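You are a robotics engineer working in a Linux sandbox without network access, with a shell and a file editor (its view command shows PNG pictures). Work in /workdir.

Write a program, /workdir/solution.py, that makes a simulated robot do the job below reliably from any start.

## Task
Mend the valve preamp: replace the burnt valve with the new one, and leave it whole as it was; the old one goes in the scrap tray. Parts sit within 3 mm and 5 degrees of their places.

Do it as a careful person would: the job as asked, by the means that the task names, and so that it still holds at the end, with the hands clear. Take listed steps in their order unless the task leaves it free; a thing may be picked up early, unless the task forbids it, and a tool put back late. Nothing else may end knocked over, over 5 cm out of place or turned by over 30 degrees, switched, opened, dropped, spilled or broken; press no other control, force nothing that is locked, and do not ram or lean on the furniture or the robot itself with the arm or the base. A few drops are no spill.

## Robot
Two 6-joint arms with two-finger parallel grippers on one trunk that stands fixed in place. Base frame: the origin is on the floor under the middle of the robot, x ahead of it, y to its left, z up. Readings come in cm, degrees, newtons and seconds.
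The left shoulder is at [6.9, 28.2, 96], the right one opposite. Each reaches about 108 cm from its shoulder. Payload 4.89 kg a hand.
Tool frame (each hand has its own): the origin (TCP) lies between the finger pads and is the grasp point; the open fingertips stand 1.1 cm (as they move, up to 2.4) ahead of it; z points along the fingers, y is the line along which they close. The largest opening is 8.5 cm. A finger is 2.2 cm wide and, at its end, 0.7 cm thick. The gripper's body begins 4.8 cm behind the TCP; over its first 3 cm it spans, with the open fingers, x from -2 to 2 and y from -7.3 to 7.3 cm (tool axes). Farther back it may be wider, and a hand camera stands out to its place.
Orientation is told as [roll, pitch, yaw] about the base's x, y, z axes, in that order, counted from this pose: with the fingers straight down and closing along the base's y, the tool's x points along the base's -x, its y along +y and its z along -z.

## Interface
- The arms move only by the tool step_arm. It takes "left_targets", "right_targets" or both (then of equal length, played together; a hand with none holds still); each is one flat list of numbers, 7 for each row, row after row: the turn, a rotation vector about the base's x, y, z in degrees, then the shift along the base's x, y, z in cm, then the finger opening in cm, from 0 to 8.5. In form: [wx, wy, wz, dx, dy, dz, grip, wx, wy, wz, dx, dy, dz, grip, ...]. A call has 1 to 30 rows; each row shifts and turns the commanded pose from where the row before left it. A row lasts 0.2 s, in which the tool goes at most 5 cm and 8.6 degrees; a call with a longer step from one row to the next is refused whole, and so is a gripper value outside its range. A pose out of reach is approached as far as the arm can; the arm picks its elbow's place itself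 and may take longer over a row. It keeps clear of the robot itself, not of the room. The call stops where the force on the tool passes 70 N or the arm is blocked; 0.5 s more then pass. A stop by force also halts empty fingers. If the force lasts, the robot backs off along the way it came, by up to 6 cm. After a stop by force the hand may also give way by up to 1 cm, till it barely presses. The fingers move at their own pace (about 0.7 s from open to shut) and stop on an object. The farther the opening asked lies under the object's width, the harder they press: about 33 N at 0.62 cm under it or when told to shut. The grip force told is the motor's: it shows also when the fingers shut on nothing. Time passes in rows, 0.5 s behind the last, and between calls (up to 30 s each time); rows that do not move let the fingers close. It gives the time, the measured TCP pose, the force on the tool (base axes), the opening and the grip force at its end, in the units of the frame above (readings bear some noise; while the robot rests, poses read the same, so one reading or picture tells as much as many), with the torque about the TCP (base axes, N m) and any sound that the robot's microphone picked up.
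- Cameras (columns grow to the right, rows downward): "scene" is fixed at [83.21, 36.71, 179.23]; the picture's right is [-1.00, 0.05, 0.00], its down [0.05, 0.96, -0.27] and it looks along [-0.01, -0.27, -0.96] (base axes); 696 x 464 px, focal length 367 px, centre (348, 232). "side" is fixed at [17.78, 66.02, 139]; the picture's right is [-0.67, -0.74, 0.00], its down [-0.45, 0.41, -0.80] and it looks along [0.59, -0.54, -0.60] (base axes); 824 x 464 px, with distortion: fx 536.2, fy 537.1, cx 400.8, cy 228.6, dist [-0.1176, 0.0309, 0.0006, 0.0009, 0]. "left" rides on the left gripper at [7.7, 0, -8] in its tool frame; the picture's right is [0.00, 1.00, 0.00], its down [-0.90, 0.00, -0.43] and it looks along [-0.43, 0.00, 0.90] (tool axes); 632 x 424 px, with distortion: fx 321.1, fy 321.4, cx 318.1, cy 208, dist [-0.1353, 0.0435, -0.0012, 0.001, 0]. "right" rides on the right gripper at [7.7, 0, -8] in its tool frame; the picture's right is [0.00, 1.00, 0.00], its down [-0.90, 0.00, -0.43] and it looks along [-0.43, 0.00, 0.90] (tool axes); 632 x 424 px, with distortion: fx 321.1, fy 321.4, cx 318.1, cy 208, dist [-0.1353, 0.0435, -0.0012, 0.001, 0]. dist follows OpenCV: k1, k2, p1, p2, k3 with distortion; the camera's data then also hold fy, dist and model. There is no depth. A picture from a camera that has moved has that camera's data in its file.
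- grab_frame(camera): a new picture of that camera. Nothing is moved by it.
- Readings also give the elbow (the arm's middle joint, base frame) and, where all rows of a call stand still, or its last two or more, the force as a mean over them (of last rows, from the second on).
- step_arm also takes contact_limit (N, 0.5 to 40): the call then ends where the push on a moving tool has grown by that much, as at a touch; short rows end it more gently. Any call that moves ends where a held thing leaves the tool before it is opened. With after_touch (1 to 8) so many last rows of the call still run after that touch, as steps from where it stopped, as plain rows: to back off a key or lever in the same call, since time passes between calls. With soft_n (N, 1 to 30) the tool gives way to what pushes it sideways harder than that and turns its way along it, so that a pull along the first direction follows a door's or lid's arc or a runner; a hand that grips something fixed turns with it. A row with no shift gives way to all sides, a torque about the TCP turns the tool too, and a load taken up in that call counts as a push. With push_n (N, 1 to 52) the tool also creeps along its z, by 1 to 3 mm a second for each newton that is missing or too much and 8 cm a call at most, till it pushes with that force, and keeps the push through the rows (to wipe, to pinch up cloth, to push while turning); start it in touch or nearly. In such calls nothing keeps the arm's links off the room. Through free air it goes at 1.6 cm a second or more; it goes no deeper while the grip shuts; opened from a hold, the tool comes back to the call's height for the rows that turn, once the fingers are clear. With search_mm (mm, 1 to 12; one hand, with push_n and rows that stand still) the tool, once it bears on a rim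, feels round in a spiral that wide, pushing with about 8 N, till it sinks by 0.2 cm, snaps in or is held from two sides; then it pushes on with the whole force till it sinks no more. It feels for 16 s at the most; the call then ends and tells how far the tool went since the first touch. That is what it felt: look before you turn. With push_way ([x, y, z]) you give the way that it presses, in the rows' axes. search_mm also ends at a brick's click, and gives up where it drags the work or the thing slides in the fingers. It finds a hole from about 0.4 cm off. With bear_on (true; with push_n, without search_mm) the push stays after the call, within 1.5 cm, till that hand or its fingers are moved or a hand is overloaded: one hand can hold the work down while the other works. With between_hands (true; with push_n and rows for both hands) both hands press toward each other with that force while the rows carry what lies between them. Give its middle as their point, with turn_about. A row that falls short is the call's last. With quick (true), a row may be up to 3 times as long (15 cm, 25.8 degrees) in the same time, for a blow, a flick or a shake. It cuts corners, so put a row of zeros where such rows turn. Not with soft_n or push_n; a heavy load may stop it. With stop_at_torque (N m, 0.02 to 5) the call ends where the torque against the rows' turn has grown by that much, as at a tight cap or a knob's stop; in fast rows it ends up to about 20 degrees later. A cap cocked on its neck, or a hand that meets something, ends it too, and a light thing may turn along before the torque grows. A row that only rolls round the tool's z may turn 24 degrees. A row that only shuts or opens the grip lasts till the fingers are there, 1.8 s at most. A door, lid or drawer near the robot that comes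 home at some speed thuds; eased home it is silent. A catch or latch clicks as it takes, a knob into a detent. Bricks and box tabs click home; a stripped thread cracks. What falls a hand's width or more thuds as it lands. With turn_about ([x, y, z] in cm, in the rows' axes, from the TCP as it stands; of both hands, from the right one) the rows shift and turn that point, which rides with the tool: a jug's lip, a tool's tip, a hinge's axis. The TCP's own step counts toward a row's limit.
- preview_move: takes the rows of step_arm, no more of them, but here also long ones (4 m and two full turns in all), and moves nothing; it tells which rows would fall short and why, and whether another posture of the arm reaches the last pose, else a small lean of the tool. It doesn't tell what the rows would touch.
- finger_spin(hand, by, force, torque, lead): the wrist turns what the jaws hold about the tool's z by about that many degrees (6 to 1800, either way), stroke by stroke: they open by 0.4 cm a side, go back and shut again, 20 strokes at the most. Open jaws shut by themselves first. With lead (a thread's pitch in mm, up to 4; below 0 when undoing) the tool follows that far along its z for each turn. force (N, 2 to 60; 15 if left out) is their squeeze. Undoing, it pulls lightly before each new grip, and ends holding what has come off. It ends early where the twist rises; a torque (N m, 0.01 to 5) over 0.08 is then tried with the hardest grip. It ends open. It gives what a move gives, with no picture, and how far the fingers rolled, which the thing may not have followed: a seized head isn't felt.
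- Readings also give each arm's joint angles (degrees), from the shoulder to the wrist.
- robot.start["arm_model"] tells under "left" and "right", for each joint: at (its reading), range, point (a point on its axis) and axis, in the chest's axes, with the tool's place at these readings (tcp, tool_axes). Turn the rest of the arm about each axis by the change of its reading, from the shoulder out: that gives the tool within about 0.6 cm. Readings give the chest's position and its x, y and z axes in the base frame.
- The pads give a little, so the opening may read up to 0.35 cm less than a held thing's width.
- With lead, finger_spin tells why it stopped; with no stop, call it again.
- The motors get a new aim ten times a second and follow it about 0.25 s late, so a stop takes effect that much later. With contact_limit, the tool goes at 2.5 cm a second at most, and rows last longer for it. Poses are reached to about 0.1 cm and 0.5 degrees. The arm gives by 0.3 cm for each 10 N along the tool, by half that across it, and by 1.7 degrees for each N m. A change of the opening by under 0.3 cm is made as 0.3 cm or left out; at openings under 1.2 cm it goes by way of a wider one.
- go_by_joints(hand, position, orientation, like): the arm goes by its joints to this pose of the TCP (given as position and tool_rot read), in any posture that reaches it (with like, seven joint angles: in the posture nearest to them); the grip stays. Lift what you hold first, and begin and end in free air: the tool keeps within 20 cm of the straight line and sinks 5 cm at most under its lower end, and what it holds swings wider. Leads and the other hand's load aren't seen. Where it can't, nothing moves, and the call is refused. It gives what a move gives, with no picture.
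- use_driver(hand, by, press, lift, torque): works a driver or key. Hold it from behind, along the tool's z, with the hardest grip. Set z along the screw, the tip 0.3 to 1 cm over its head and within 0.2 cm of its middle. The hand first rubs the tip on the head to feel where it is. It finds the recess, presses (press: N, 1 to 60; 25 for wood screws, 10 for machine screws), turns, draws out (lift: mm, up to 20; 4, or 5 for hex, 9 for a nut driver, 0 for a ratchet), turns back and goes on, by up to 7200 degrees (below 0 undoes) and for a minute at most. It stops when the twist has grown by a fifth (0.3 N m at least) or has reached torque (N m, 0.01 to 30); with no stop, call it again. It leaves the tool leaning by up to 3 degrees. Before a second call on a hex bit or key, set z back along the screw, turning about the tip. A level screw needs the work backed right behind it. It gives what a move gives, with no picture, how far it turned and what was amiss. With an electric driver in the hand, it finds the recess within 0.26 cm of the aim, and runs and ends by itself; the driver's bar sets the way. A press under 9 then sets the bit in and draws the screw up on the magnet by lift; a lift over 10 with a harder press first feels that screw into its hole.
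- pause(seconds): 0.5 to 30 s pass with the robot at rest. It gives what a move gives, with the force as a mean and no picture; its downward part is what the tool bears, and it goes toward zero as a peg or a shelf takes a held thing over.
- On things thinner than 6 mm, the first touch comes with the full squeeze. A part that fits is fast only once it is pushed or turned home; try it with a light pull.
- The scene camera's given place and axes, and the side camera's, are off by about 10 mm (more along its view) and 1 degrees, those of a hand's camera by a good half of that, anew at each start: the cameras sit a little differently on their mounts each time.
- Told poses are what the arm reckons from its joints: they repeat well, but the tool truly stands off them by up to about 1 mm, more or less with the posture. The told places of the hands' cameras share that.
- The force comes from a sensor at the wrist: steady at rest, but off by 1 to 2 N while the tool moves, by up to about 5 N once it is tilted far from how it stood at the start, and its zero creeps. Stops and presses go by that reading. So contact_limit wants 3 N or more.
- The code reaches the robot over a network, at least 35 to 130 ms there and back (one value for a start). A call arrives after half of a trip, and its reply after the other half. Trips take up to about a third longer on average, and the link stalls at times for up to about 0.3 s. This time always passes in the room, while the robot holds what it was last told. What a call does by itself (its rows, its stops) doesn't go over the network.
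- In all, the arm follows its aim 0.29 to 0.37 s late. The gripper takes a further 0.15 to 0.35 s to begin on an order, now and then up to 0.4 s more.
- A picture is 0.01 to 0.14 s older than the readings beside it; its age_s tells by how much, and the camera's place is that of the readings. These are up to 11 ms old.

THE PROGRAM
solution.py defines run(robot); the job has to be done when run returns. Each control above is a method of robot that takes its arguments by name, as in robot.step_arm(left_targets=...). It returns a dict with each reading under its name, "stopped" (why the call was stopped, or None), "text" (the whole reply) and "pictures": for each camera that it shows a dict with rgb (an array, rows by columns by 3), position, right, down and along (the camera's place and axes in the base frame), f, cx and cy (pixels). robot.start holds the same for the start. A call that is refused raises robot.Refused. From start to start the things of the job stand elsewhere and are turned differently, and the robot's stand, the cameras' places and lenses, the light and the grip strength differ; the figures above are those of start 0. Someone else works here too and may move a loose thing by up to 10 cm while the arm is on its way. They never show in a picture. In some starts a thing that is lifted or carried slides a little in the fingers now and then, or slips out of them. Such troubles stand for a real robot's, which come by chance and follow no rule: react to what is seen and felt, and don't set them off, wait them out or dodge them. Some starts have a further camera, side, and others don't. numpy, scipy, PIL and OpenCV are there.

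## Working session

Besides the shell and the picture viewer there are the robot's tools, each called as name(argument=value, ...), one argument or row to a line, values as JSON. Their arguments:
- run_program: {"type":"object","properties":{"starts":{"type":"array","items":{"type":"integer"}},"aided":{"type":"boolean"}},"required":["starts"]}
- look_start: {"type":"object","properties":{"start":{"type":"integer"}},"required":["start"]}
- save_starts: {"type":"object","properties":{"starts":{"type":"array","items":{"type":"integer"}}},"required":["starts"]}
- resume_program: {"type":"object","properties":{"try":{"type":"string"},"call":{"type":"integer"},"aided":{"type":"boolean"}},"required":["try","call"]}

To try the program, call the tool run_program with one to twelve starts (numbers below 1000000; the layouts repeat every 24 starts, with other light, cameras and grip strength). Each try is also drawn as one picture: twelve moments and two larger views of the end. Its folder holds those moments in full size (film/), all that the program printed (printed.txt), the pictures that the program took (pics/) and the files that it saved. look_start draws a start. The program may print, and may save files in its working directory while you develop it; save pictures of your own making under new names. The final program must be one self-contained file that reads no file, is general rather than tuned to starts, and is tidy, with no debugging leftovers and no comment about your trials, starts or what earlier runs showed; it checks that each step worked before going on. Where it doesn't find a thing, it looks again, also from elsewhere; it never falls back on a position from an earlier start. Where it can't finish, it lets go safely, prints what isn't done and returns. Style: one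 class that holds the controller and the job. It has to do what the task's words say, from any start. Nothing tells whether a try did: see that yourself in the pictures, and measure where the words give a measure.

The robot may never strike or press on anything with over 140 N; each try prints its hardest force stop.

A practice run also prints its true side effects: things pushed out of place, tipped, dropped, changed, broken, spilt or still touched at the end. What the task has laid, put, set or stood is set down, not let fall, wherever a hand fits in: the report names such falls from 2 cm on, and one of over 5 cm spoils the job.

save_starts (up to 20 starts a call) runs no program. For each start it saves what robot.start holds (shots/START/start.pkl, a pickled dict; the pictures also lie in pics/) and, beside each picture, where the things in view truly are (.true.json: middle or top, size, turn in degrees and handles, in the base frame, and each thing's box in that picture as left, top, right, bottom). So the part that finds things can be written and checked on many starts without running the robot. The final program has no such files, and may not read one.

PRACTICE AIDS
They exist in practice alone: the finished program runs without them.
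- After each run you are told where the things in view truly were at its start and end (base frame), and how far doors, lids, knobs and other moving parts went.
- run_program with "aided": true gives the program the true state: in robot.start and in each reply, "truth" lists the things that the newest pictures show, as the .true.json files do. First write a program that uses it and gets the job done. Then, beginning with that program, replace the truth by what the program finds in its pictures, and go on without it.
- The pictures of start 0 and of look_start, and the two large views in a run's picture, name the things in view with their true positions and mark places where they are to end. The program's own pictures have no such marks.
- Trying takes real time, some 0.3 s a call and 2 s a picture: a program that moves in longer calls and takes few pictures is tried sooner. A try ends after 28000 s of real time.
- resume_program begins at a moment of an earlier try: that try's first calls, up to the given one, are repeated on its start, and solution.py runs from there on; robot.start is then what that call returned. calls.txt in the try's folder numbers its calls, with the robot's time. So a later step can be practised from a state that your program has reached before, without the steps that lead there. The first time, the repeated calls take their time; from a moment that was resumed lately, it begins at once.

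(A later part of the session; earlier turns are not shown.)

run_program(
  starts=[167,168,169,170,171,172,173,174,175,176,177,178],
  aided=false,
)

```text
start 167: the program ran to its end; ended at 560 s after 250 calls; force stops 0; side effects: none; picture: runs/041_start167/film.png
truly, at the start (base frame, cm): clear valve middle [82.0, 13.8, 79.0], turned -90.0 degrees; clear valve middle [82.0, 9.0, 79.0], turned -90.0 degrees; new valve middle [97.1, 1.4, 72.0], turned 6.0 degrees; valve shield middle [82.0, 13.8, 79.1], turned -90.0 degrees; valve shield middle [82.0, 9.0, 79.1], turned -90.0 degrees; valve shield middle [82.0, 4.2, 79.1], turned -90.0 degrees; valve cage middle [82.0, 9.0, 79.7], turned -90.0 degrees; scrap tray top [77.0, -12.5, 71.4], turned -90.0 degrees; scrap tray middle [77.0, -12.5, 72.3], turned -90.0 degrees
truly, at the end (base frame, cm): clear valve middle [82.0, 13.8, 79.0], turned -90.0 degrees; clear valve middle [82.0, 9.0, 79.0], turned -90.0 degrees; new valve middle [82.0, 4.2, 79.0], turned -123.0 degrees; valve shield middle [82.0, 13.8, 79.1], turned -90.0 degrees; valve shield middle [82.0, 9.0, 79.1], turned -90.0 degrees; valve shield middle [82.0, 4.2, 79.1], turned -91.0 degrees; valve cage middle [82.0, 9.0, 79.7], turned -90.0 degrees; burnt valve middle [76.8, -12.5, 72.4], turned -14.0 degrees; scrap tray top [77.0, -12.5, 71.4], turned -90.0 degrees; leaflet middle [83.0, 44.8, 80.4], turned -74.0 degrees
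truly, parts that move: test button slides from 0 (shut) to 2 (open) mm: -0 at the start, -0 to -0 on the way, -0 at the end; ctrl key slides from 0 (shut) to 2 (open) mm: -0 at the start, -0 to -0 on the way, -0 at the end; fn key slides from 0 (shut) to 2 (open) mm: -0 at the start, -0 to -0 on the way, -0 at the end; shift key slides from 0 (shut) to 2 (open) mm: -0 at the start, -0 to -0 on the way, -0 at the end; low c piano key turns from 0 (shut) to 4 (open) degrees: -0 at the start, -0 to -0 on the way, -0 at the end
The preamp is mended.

start 168: the program ran to its end; ended at 503 s after 228 calls; force stops 0; side effects: none; picture: runs/041_start168/film.png
truly, at the start (base frame, cm): clear valve middle [82.0, 18.8, 79.0], turned -90.0 degrees; clear valve middle [82.0, 14.0, 79.0], turned -90.0 degrees; new valve middle [100.3, -3.2, 72.0], turned 148.0 degrees; valve shield middle [82.0, 18.8, 79.1], turned -90.0 degrees; valve shield middle [82.0, 14.0, 79.1], turned -90.0 degrees; valve shield middle [82.0, 9.2, 79.1], turned -90.0 degrees; valve cage middle [82.0, 14.0, 79.7], turned -90.0 degrees; burnt valve middle [82.0, 9.2, 79.0], turned -90.0 degrees; scrap tray top [77.0, -7.5, 71.4], turned -90.0 degrees; leaflet middle [81.4, 48.9, 80.4], turned -70.0 degrees
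truly, at the end (base frame, cm): clear valve middle [82.0, 18.8, 79.0], turned -90.0 degrees; clear valve middle [82.0, 14.0, 79.0], turned -90.0 degrees; new valve middle [82.0, 9.2, 79.0], turned -143.0 degrees; valve shield middle [82.0, 18.8, 79.1], turned -90.0 degrees; valve shield middle [82.0, 14.0, 79.1], turned -90.0 degrees; valve shield middle [82.0, 9.2, 79.1], turned -92.0 degrees; valve cage middle [82.0, 14.0, 79.7], turned -90.0 degrees; burnt valve middle [76.9, -7.6, 72.4], turned -15.0 degrees; scrap tray top [77.0, -7.5, 71.4], turned -90.0 degrees; leaflet middle [81.4, 48.9, 80.4], turned -70.0 degrees
truly, parts that move: test button slides from 0 (shut) to 2 (open) mm: -0 at the start, -0 to -0 on the way, -0 at the end
The preamp is mended.

start 169: the program ran to its end; ended at 570 s after 246 calls; force stops 0; side effects: none; picture: runs/041_start169/film.png
truly, at the start (base frame, cm): clear valve middle [87.0, 13.8, 79.0], turned -90.0 degrees; clear valve middle [87.0, 9.0, 79.0], turned -90.0 degrees; new valve middle [92.7, -10.3, 72.0], turned -54.0 degrees; valve shield middle [87.0, 13.8, 79.1], turned -90.0 degrees; valve shield middle [87.0, 9.0, 79.1], turned -90.0 degrees; valve shield middle [87.0, 4.2, 79.1], turned -90.0 degrees; valve cage middle [87.0, 9.0, 79.7], turned -90.0 degrees; burnt valve middle [87.0, 4.2, 79.0], turned -90.0 degrees; scrap tray top [82.0, -12.5, 71.4], turned -90.0 degrees
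truly, at the end (base frame, cm): clear valve middle [87.0, 13.8, 79.0], turned -90.0 degrees; clear valve middle [87.0, 9.0, 79.0], turned -90.0 degrees; new valve middle [87.0, 4.2, 79.0], turned -46.0 degrees; valve shield middle [87.0, 13.8, 79.1], turned -90.0 degrees; valve shield middle [87.0, 9.0, 79.1], turned -90.0 degrees; valve shield middle [87.0, 4.2, 79.1], turned -93.0 degrees; valve cage middle [87.0, 9.0, 79.7], turned -90.0 degrees; burnt valve middle [82.1, -12.6, 72.4], turned -150.0 degrees; scrap tray top [82.0, -12.5, 71.4], turned -90.0 degrees
truly, parts that move: test button slides from 0 (shut) to 2 (open) mm: -0 at the start, -0 to -0 on the way, -0 at the end; ctrl key slides from 0 (shut) to 2 (open) mm: -0 at the start, -0 to -0 on the way, -0 at the end; low c piano key turns from 0 (shut) to 4 (open) degrees: -0 at the start, -0 to -0 on the way, -0 at the end
The preamp is mended.

start 170: the program ran to its end; ended at 544 s after 243 calls; force stops 0; side effects: none; picture: runs/041_start170/film.png
truly, at the start (base frame, cm): clear valve middle [82.0, 13.8, 79.0], turned -90.0 degrees; clear valve middle [82.0, 9.0, 79.0], turned -90.0 degrees; new valve middle [93.2, -13.2, 72.0], turned -61.0 degrees; valve shield middle [82.0, 13.8, 79.1], turned -90.0 degrees; valve shield middle [82.0, 9.0, 79.1], turned -90.0 degrees; valve shield middle [82.0, 4.2, 79.1], turned -90.0 degrees; valve cage middle [82.0, 9.0, 79.7], turned -90.0 degrees; burnt valve middle [82.0, 4.2, 79.0], turned -90.0 degrees; scrap tray top [77.0, -12.5, 71.4], turned -90.0 degrees; leaflet middle [83.3, 41.3, 80.4], turned -75.0 degrees
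truly, at the end (base frame, cm): clear valve middle [82.0, 13.8, 79.0], turned -90.0 degrees; clear valve middle [82.0, 9.0, 79.0], turned -90.0 degrees; new valve middle [82.0, 4.2, 79.0], turned -133.0 degrees; valve shield middle [82.0, 13.8, 79.1], turned -90.0 degrees; valve shield middle [82.0, 9.0, 79.1], turned -90.0 degrees; valve shield middle [82.0, 4.2, 79.1], turned -89.0 degrees; valve cage middle [82.0, 9.0, 79.7], turned -90.0 degrees; burnt valve middle [77.1, -12.4, 72.4], turned -15.0 degrees; scrap tray top [77.0, -12.5, 71.4], turned -90.0 degrees; leaflet middle [83.3, 41.3, 80.4], turned -75.0 degrees
truly, parts that move: test button slides from 0 (shut) to 2 (open) mm: -0 at the start, -0 to -0 on the way, -0 at the end; ctrl key slides from 0 (shut) to 2 (open) mm: -0 at the start, -0 to -0 on the way, -0 at the end; fn key slides from 0 (shut) to 2 (open) mm: -0 at the start, -0 to -0 on the way, -0 at the end; low c piano key turns from 0 (shut) to 4 (open) degrees: -0 at the start, -0 to -0 on the way, -0 at the end
The preamp is mended.

start 171: the program ran to its end; ended at 531 s after 234 calls; force stops 0; side effects: none; picture: runs/041_start171/film.png
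truly, at the start (base frame, cm): new valve middle [96.0, -6.3, 72.0], turned 134.0 degrees; valve shield middle [82.0, 13.8, 79.1], turned -90.0 degrees; valve shield middle [82.0, 9.0, 79.1], turned -90.0 degrees; valve shield middle [82.0, 4.2, 79.1], turned -90.0 degrees; valve cage middle [82.0, 9.0, 79.7], turned -90.0 degrees; scrap tray top [77.0, -12.5, 71.4], turned -90.0 degrees; leaflet middle [82.1, 46.8, 80.4], turned -67.0 degrees
truly, at the end (base frame, cm): clear valve middle [82.0, 13.8, 79.0], turned -90.0 degrees; clear valve middle [82.0, 9.0, 79.0], turned -90.0 degrees; new valve middle [82.0, 4.2, 79.0], turned -148.0 degrees; valve shield middle [82.0, 13.8, 79.1], turned -90.0 degrees; valve shield middle [82.0, 9.0, 79.1], turned -90.0 degrees; valve shield middle [82.0, 4.2, 79.1], turned -93.0 degrees; valve cage middle [82.0, 9.0, 79.7], turned -90.0 degrees; burnt valve middle [76.9, -13.0, 72.4], turned -15.0 degrees; scrap tray top [77.0, -12.5, 71.4], turned -90.0 degrees; leaflet middle [82.1, 46.8, 80.4], turned -67.0 degrees
truly, parts that move: test button slides from 0 (shut) to 2 (open) mm: -0 at the start, -0 to -0 on the way, -0 at the end; ctrl key slides from 0 (shut) to 2 (open) mm: -0 at the start, -0 to -0 on the way, -0 at the end; low c piano key turns from 0 (shut) to 4 (open) degrees: -0 at the start, -0 to -0 on the way, -0 at the end; low d piano key turns from 0 (shut) to 4 (open) degrees: -0 at the start, -0 to -0 on the way, -0 at the end; low c sharp piano key turns from 0 (shut) to 4 (open) degrees: -0 at the start, -0 to -0 on the way, -0 at the end
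cage: it slipped out of the fingers
The preamp is mended.

start 172: the program ran to its end; ended at 516 s after 224 calls; force stops 0; side effects: none; picture: runs/041_start172/film.png
truly, at the start (base frame, cm): clear valve middle [47.0, 13.8, 79.0], turned -90.0 degrees; clear valve middle [47.0, 9.0, 79.0], turned -90.0 degrees; new valve middle [65.5, 1.2, 72.0], turned -165.0 degrees; valve shield middle [47.0, 13.8, 79.1], turned -90.0 degrees; valve shield middle [47.0, 9.0, 79.1], turned -90.0 degrees; valve shield middle [47.0, 4.2, 79.1], turned -90.0 degrees; valve cage middle [47.0, 9.0, 79.7], turned -90.0 degrees; burnt valve middle [47.0, 4.2, 79.0], turned -90.0 degrees; scrap tray top [42.0, -12.5, 71.4], turned -90.0 degrees; valve holder middle [53.5, -10.5, 71.7], turned -90.0 degrees; felt cleaning block middle [66.0, -20.0, 72.6], turned -78.0 degrees; leaflet middle [47.5, 40.6, 80.4], turned -73.0 degrees; scrap tray middle [42.0, -12.5, 72.3], turned -90.0 degrees; test button middle [70.3, -4.6, 74.6], slid to -0.0 (shut 0.0, open 0.2); plain spare plug middle [65.7, 32.3, 71.4], turned -96.0 degrees; banded spare plug middle [68.9, 26.8, 71.4], turned -80.0 degrees
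truly, at the end (base frame, cm): clear valve middle [47.0, 13.8, 79.0], turned -90.0 degrees; clear valve middle [47.0, 9.0, 79.0], turned -90.0 degrees; new valve middle [47.0, 4.2, 79.0], turned -107.0 degrees; valve shield middle [47.0, 13.8, 79.1], turned -90.0 degrees; valve shield middle [47.0, 9.0, 79.1], turned -90.0 degrees; valve shield middle [47.0, 4.2, 79.1], turned -89.0 degrees; valve cage middle [47.0, 9.0, 79.7], turned -90.0 degrees; burnt valve middle [41.9, -12.5, 72.4], turned -15.0 degrees; scrap tray top [42.0, -12.5, 71.4], turned -90.0 degrees; leaflet middle [47.5, 40.6, 80.4], turned -73.0 degrees; low c piano key middle [67.6, -52.2, 73.4], turned to -0.0 degrees (shut 0.0, open 4.0); low d piano key middle [67.5, -54.5, 73.4], turned to -0.0 degrees (shut 0.0, open 4.0); low c sharp piano key middle [69.8, -53.1, 73.9], turned to -0.0 degrees (shut 0.0, open 4.0); low d sharp piano key middle [70.1, -55.2, 73.9], turned to -0.0 degrees (shut 0.0, open 4.0); low e piano key middle [68.2, -56.7, 73.4], turned to -0.0 degrees (shut 0.0, open 4.0); low f piano key middle [68.5, -58.5, 73.4], turned to -0.0 degrees (shut 0.0, open 4.0)
truly, parts that move: test button slides from 0 (shut) to 2 (open) mm: -0 at the start, -0 to -0 on the way, -0 at the end; low c piano key turns from 0 (shut) to 4 (open) degrees: -0 at the start, -0 to -0 on the way, -0 at the end; low d piano key turns from 0 (shut) to 4 (open) degrees: -0 at the start, -0 to -0 on the way, -0 at the end; low c sharp piano key turns from 0 (shut) to 4 (open) degrees: -0 at the start, -0 to -0 on the way, -0 at the end; low d sharp piano key turns from 0 (shut) to 4 (open) degrees: -0 at the start, -0 to -0 on the way, -0 at the end; low e piano key turns from 0 (shut) to 4 (open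) degrees: -0 at the start, -0 to -0 on the way, -0 at the end; low f piano key turns from 0 (shut) to 4 (open) degrees: -0 at the start, -0 to -0 on the way, -0 at the end; ctrl key slides from 0 (shut) to 2 (open) mm: -0 at the start, -0 to -0 on the way, -0 at the end
The preamp is mended.

start 173: the program ran to its end; ended at 592 s after 253 calls; force stops 0; side effects: none; picture: runs/041_start173/film.png
truly, at the start (base frame, cm): new valve middle [77.9, 1.0, 72.0], turned -5.0 degrees; valve shield middle [87.0, 8.8, 79.1], turned -90.0 degrees; valve shield middle [87.0, 4.0, 79.1], turned -90.0 degrees; valve shield middle [87.0, -0.8, 79.1], turned -90.0 degrees; valve cage middle [87.0, 4.0, 79.7], turned -90.0 degrees; scrap tray top [82.0, -17.5, 71.4], turned -90.0 degrees; leaflet middle [86.6, 33.5, 80.4], turned -73.0 degrees; scrap tray middle [82.0, -17.5, 72.3], turned -90.0 degrees
truly, at the end (base frame, cm): new valve middle [87.0, -0.8, 79.0], turned -107.0 degrees; valve shield middle [87.0, 8.8, 79.1], turned -90.0 degrees; valve shield middle [87.0, 4.0, 79.1], turned -90.0 degrees; valve shield middle [87.0, -0.8, 79.1], turned -92.0 degrees; valve cage middle [87.0, 4.0, 79.7], turned -90.0 degrees; burnt valve middle [82.0, -17.3, 72.4], turned -14.0 degrees; scrap tray top [82.0, -17.5, 71.4], turned -90.0 degrees
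truly, parts that move: test button slides from 0 (shut) to 2 (open) mm: -0 at the start, -0 to -0 on the way, -0 at the end; ctrl key slides from 0 (shut) to 2 (open) mm: -0 at the start, -0 to -0 on the way, -0 at the end; shift key slides from 0 (shut) to 2 (open) mm: -0 at the start, -0 to -0 on the way, -0 at the end; fn key slides from 0 (shut) to 2 (open) mm: -0 at the start, -0 to -0 on the way, -0 at the end; caps key slides from 0 (shut) to 2 (open) mm: -0 at the start, -0 to -0 on the way, -0 at the end; low c piano key turns from 0 (shut) to 4 (open) degrees: -0 at the start, -0 to -0 on the way, -0 at the end
The preamp is mended.

start 174: the program ran to its end; ended at 541 s after 243 calls; force stops 0; side effects: none; picture: runs/041_start174/film.png
truly, at the start (base frame, cm): new valve middle [78.0, -26.3, 72.0], turned -148.0 degrees; valve shield middle [77.0, 8.8, 79.1], turned -90.0 degrees; valve shield middle [77.0, 4.0, 79.1], turned -90.0 degrees; valve shield middle [77.0, -0.8, 79.1], turned -90.0 degrees; valve cage middle [77.0, 4.0, 79.7], turned -90.0 degrees; burnt valve middle [77.0, -0.8, 79.0], turned -90.0 degrees; scrap tray top [70.9, -21.2, 71.4], turned -95.0 degrees; scrap tray middle [70.9, -21.2, 72.3], turned -95.0 degrees; valve holder middle [83.5, -15.5, 71.7], turned -90.0 degrees; felt cleaning block middle [96.0, -25.0, 72.6], turned -78.0 degrees; leaflet middle [77.8, 39.8, 80.4], turned -71.0 degrees
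truly, at the end (base frame, cm): clear valve middle [77.0, 8.8, 79.0], turned -90.0 degrees; clear valve middle [77.0, 4.0, 79.0], turned -90.0 degrees; new valve middle [77.0, -0.8, 79.0], turned -100.0 degrees; valve shield middle [77.0, 8.8, 79.1], turned -90.0 degrees; valve shield middle [77.0, 4.0, 79.1], turned -90.0 degrees; valve shield middle [77.0, -0.8, 79.1], turned -90.0 degrees; valve cage middle [77.0, 4.0, 79.7], turned -90.0 degrees; burnt valve middle [70.9, -21.2, 72.4], turned -35.0 degrees; scrap tray top [70.9, -21.2, 71.4], turned -95.0 degrees; leaflet middle [77.8, 39.8, 80.4], turned -71.0 degrees
truly, parts that move: test button slides from 0 (shut) to 2 (open) mm: -0 at the start, -0 to -0 on the way, -0 at the end; ctrl key slides from 0 (shut) to 2 (open) mm: -0 at the start, -0 to -0 on the way, -0 at the end; shift key slides from 0 (shut) to 2 (open) mm: -0 at the start, -0 to -0 on the way, -0 at the end; low c piano key turns from 0 (shut) to 4 (open) degrees: -0 at the start, -0 to -0 on the way, -0 at the end; caps key slides from 0 (shut) to 2 (open) mm: -0 at the start, -0 to -0 on the way, -0 at the end; alt key slides from 0 (shut) to 2 (open) mm: -0 at the start, -0 to -0 on the way, -0 at the end; low c sharp piano key turns from 0 (shut) to 4 (open) degrees: -0 at the start, -0 to -0 on the way, -0 at the end
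The preamp is mended.

start 175: the program ran to its end; ended at 511 s after 229 calls; force stops 0; side effects: none; picture: runs/041_start175/film.png
truly, at the start (base frame, cm): clear valve middle [77.0, 13.8, 79.0], turned -90.0 degrees; clear valve middle [77.0, 9.0, 79.0], turned -90.0 degrees; new valve middle [91.2, -8.0, 72.0], turned 107.0 degrees; valve shield middle [77.0, 13.8, 79.1], turned -90.0 degrees; valve shield middle [77.0, 9.0, 79.1], turned -90.0 degrees; valve shield middle [77.0, 4.2, 79.1], turned -90.0 degrees; valve cage middle [77.0, 9.0, 79.7], turned -90.0 degrees; burnt valve middle [77.0, 4.2, 79.0], turned -90.0 degrees; scrap tray top [72.0, -12.5, 71.4], turned -90.0 degrees; leaflet middle [76.8, 45.0, 80.4], turned -70.0 degrees; scrap tray middle [72.0, -12.5, 72.3], turned -90.0 degrees; valve holder middle [83.5, -10.5, 71.7], turned -90.0 degrees
truly, at the end (base frame, cm): clear valve middle [77.0, 13.8, 79.0], turned -90.0 degrees; clear valve middle [77.0, 9.0, 79.0], turned -90.0 degrees; new valve middle [77.0, 4.2, 79.0], turned -138.0 degrees; valve shield middle [77.0, 13.8, 79.1], turned -90.0 degrees; valve shield middle [77.0, 9.0, 79.1], turned -90.0 degrees; valve shield middle [77.0, 4.2, 79.1], turned -88.0 degrees; valve cage middle [77.0, 9.0, 79.7], turned -90.0 degrees; burnt valve middle [71.8, -12.5, 72.4], turned -15.0 degrees; scrap tray top [72.0, -12.5, 71.4], turned -90.0 degrees; leaflet middle [76.8, 45.0, 80.4], turned -70.0 degrees
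truly, parts that move: test button slides from 0 (shut) to 2 (open) mm: -0 at the start, -0 to -0 on the way, -0 at the end; ctrl key slides from 0 (shut) to 2 (open) mm: -0 at the start, -0 to -0 on the way, -0 at the end; low c piano key turns from 0 (shut) to 4 (open) degrees: -0 at the start, -0 to -0 on the way, -0 at the end; shift key slides from 0 (shut) to 2 (open) mm: -0 at the start, -0 to -0 on the way, -0 at the end; fn key slides from 0 (shut) to 2 (open) mm: -0 at the start, -0 to -0 on the way, -0 at the end
The preamp is mended.

start 176: the program ran to its end; ended at 536 s after 250 calls; force stops 0; side effects: none; picture: runs/041_start176/film.png
truly, at the start (base frame, cm): clear valve middle [87.0, 18.8, 79.0], turned -90.0 degrees; clear valve middle [87.0, 14.0, 79.0], turned -90.0 degrees; new valve middle [87.3, -13.1, 72.0], turned -142.0 degrees; valve shield middle [87.0, 18.8, 79.1], turned -90.0 degrees; valve shield middle [87.0, 14.0, 79.1], turned -90.0 degrees; valve shield middle [87.0, 9.2, 79.1], turned -90.0 degrees; valve cage middle [87.0, 14.0, 79.7], turned -90.0 degrees; burnt valve middle [87.0, 9.2, 79.0], turned -90.0 degrees; scrap tray top [80.4, -7.7, 71.4], turned -94.0 degrees; scrap tray middle [80.4, -7.7, 72.3], turned -94.0 degrees
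truly, at the end (base frame, cm): clear valve middle [87.0, 18.8, 79.0], turned -90.0 degrees; clear valve middle [87.0, 14.0, 79.0], turned -90.0 degrees; new valve middle [87.0, 9.2, 79.0], turned -141.0 degrees; valve shield middle [87.0, 18.8, 79.1], turned -90.0 degrees; valve shield middle [87.0, 14.0, 79.1], turned -90.0 degrees; valve shield middle [87.0, 9.2, 79.1], turned -95.0 degrees; valve cage middle [87.0, 14.0, 79.7], turned -90.0 degrees; burnt valve middle [80.5, -7.7, 72.4], turned -4.0 degrees; scrap tray top [80.4, -7.7, 71.4], turned -94.0 degrees
truly, parts that move: test button slides from 0 (shut) to 2 (open) mm: -0 at the start, -0 to -0 on the way, -0 at the end; low c piano key turns from 0 (shut) to 4 (open) degrees: -0 at the start, -0 to -0 on the way, -0 at the end; ctrl key slides from 0 (shut) to 2 (open) mm: -0 at the start, -0 to -0 on the way, -0 at the end
The preamp is mended.

start 177: the program ran to its end; ended at 533 s after 245 calls; force stops 0; side effects: none; picture: runs/041_start177/film.png
truly, at the start (base frame, cm): clear valve middle [82.0, 8.8, 79.0], turned -90.0 degrees; clear valve middle [82.0, 4.0, 79.0], turned -90.0 degrees; new valve middle [95.0, -11.6, 72.4], turned 37.0 degrees; valve shield middle [82.0, 8.8, 79.1], turned -90.0 degrees; valve shield middle [82.0, 4.0, 79.1], turned -90.0 degrees; valve shield middle [82.0, -0.8, 79.1], turned -90.0 degrees; valve cage middle [82.0, 4.0, 79.7], turned -90.0 degrees; burnt valve middle [82.0, -0.8, 79.0], turned -90.0 degrees; scrap tray top [77.0, -17.5, 71.4], turned -90.0 degrees; scrap tray middle [77.0, -17.5, 72.3], turned -90.0 degrees; valve holder middle [91.1, -15.4, 71.7], turned -56.0 degrees
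truly, at the end (base frame, cm): clear valve middle [82.0, 8.8, 79.0], turned -90.0 degrees; clear valve middle [82.0, 4.0, 79.0], turned -90.0 degrees; new valve middle [82.0, -0.8, 79.0], turned -137.0 degrees; valve shield middle [82.0, 8.8, 79.1], turned -90.0 degrees; valve shield middle [82.0, 4.0, 79.1], turned -90.0 degrees; valve shield middle [82.0, -0.8, 79.1], turned -90.0 degrees; valve cage middle [82.0, 4.0, 79.7], turned -90.0 degrees; burnt valve middle [77.1, -17.4, 72.4], turned -15.0 degrees; scrap tray top [77.0, -17.5, 71.4], turned -90.0 degrees; leaflet middle [81.2, 38.4, 80.4], turned -70.0 degrees
truly, parts that move: test button slides from 0 (shut) to 2 (open) mm: -0 at the start, -0 to -0 on the way, -0 at the end; ctrl key slides from 0 (shut) to 2 (open) mm: -0 at the start, -0 to -0 on the way, -0 at the end; low c piano key turns from 0 (shut) to 4 (open) degrees: -0 at the start, -0 to -0 on the way, -0 at the end; fn key slides from 0 (shut) to 2 (open) mm: -0 at the start, -0 to -0 on the way, -0 at the end
The preamp is mended.

start 178: the program ran to its end; ended at 535 s after 245 calls; force stops 0; side effects: none; picture: runs/041_start178/film.png
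truly, at the start (base frame, cm): clear valve middle [87.0, 8.8, 79.0], turned -90.0 degrees; clear valve middle [87.0, 4.0, 79.0], turned -90.0 degrees; new valve middle [95.8, -24.9, 72.0], turned -53.0 degrees; valve shield middle [87.0, 8.8, 79.1], turned -90.0 degrees; valve shield middle [87.0, 4.0, 79.1], turned -90.0 degrees; valve shield middle [87.0, -0.8, 79.1], turned -90.0 degrees; valve cage middle [87.0, 4.0, 79.7], turned -90.0 degrees; burnt valve middle [87.0, -0.8, 79.0], turned -90.0 degrees; scrap tray top [82.0, -17.5, 71.4], turned -90.0 degrees; scrap tray middle [82.0, -17.5, 72.3], turned -90.0 degrees
truly, at the end (base frame, cm): clear valve middle [87.0, 8.8, 79.0], turned -90.0 degrees; clear valve middle [87.0, 4.0, 79.0], turned -90.0 degrees; new valve middle [87.0, -0.8, 79.0], turned -135.0 degrees; valve shield middle [87.0, 8.8, 79.1], turned -90.0 degrees; valve shield middle [87.0, 4.0, 79.1], turned -90.0 degrees; valve shield middle [87.0, -0.8, 79.1], turned -90.0 degrees; valve cage middle [87.0, 4.0, 79.7], turned -90.0 degrees; burnt valve middle [82.0, -17.6, 72.4], turned -15.0 degrees; scrap tray top [82.0, -17.5, 71.4], turned -90.0 degrees
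truly, parts that move: test button slides from 0 (shut) to 2 (open) mm: -0 at the start, -0 to -0 on the way, -0 at the end; ctrl key slides from 0 (shut) to 2 (open) mm: -0 at the start, -0 to -0 on the way, -0 at the end; fn key slides from 0 (shut) to 2 (open) mm: -0 at the start, -0 to -0 on the way, -0 at the end; shift key slides from 0 (shut) to 2 (open) mm: -0 at the start, -0 to -0 on the way, -0 at the end
The preamp is mended.
```

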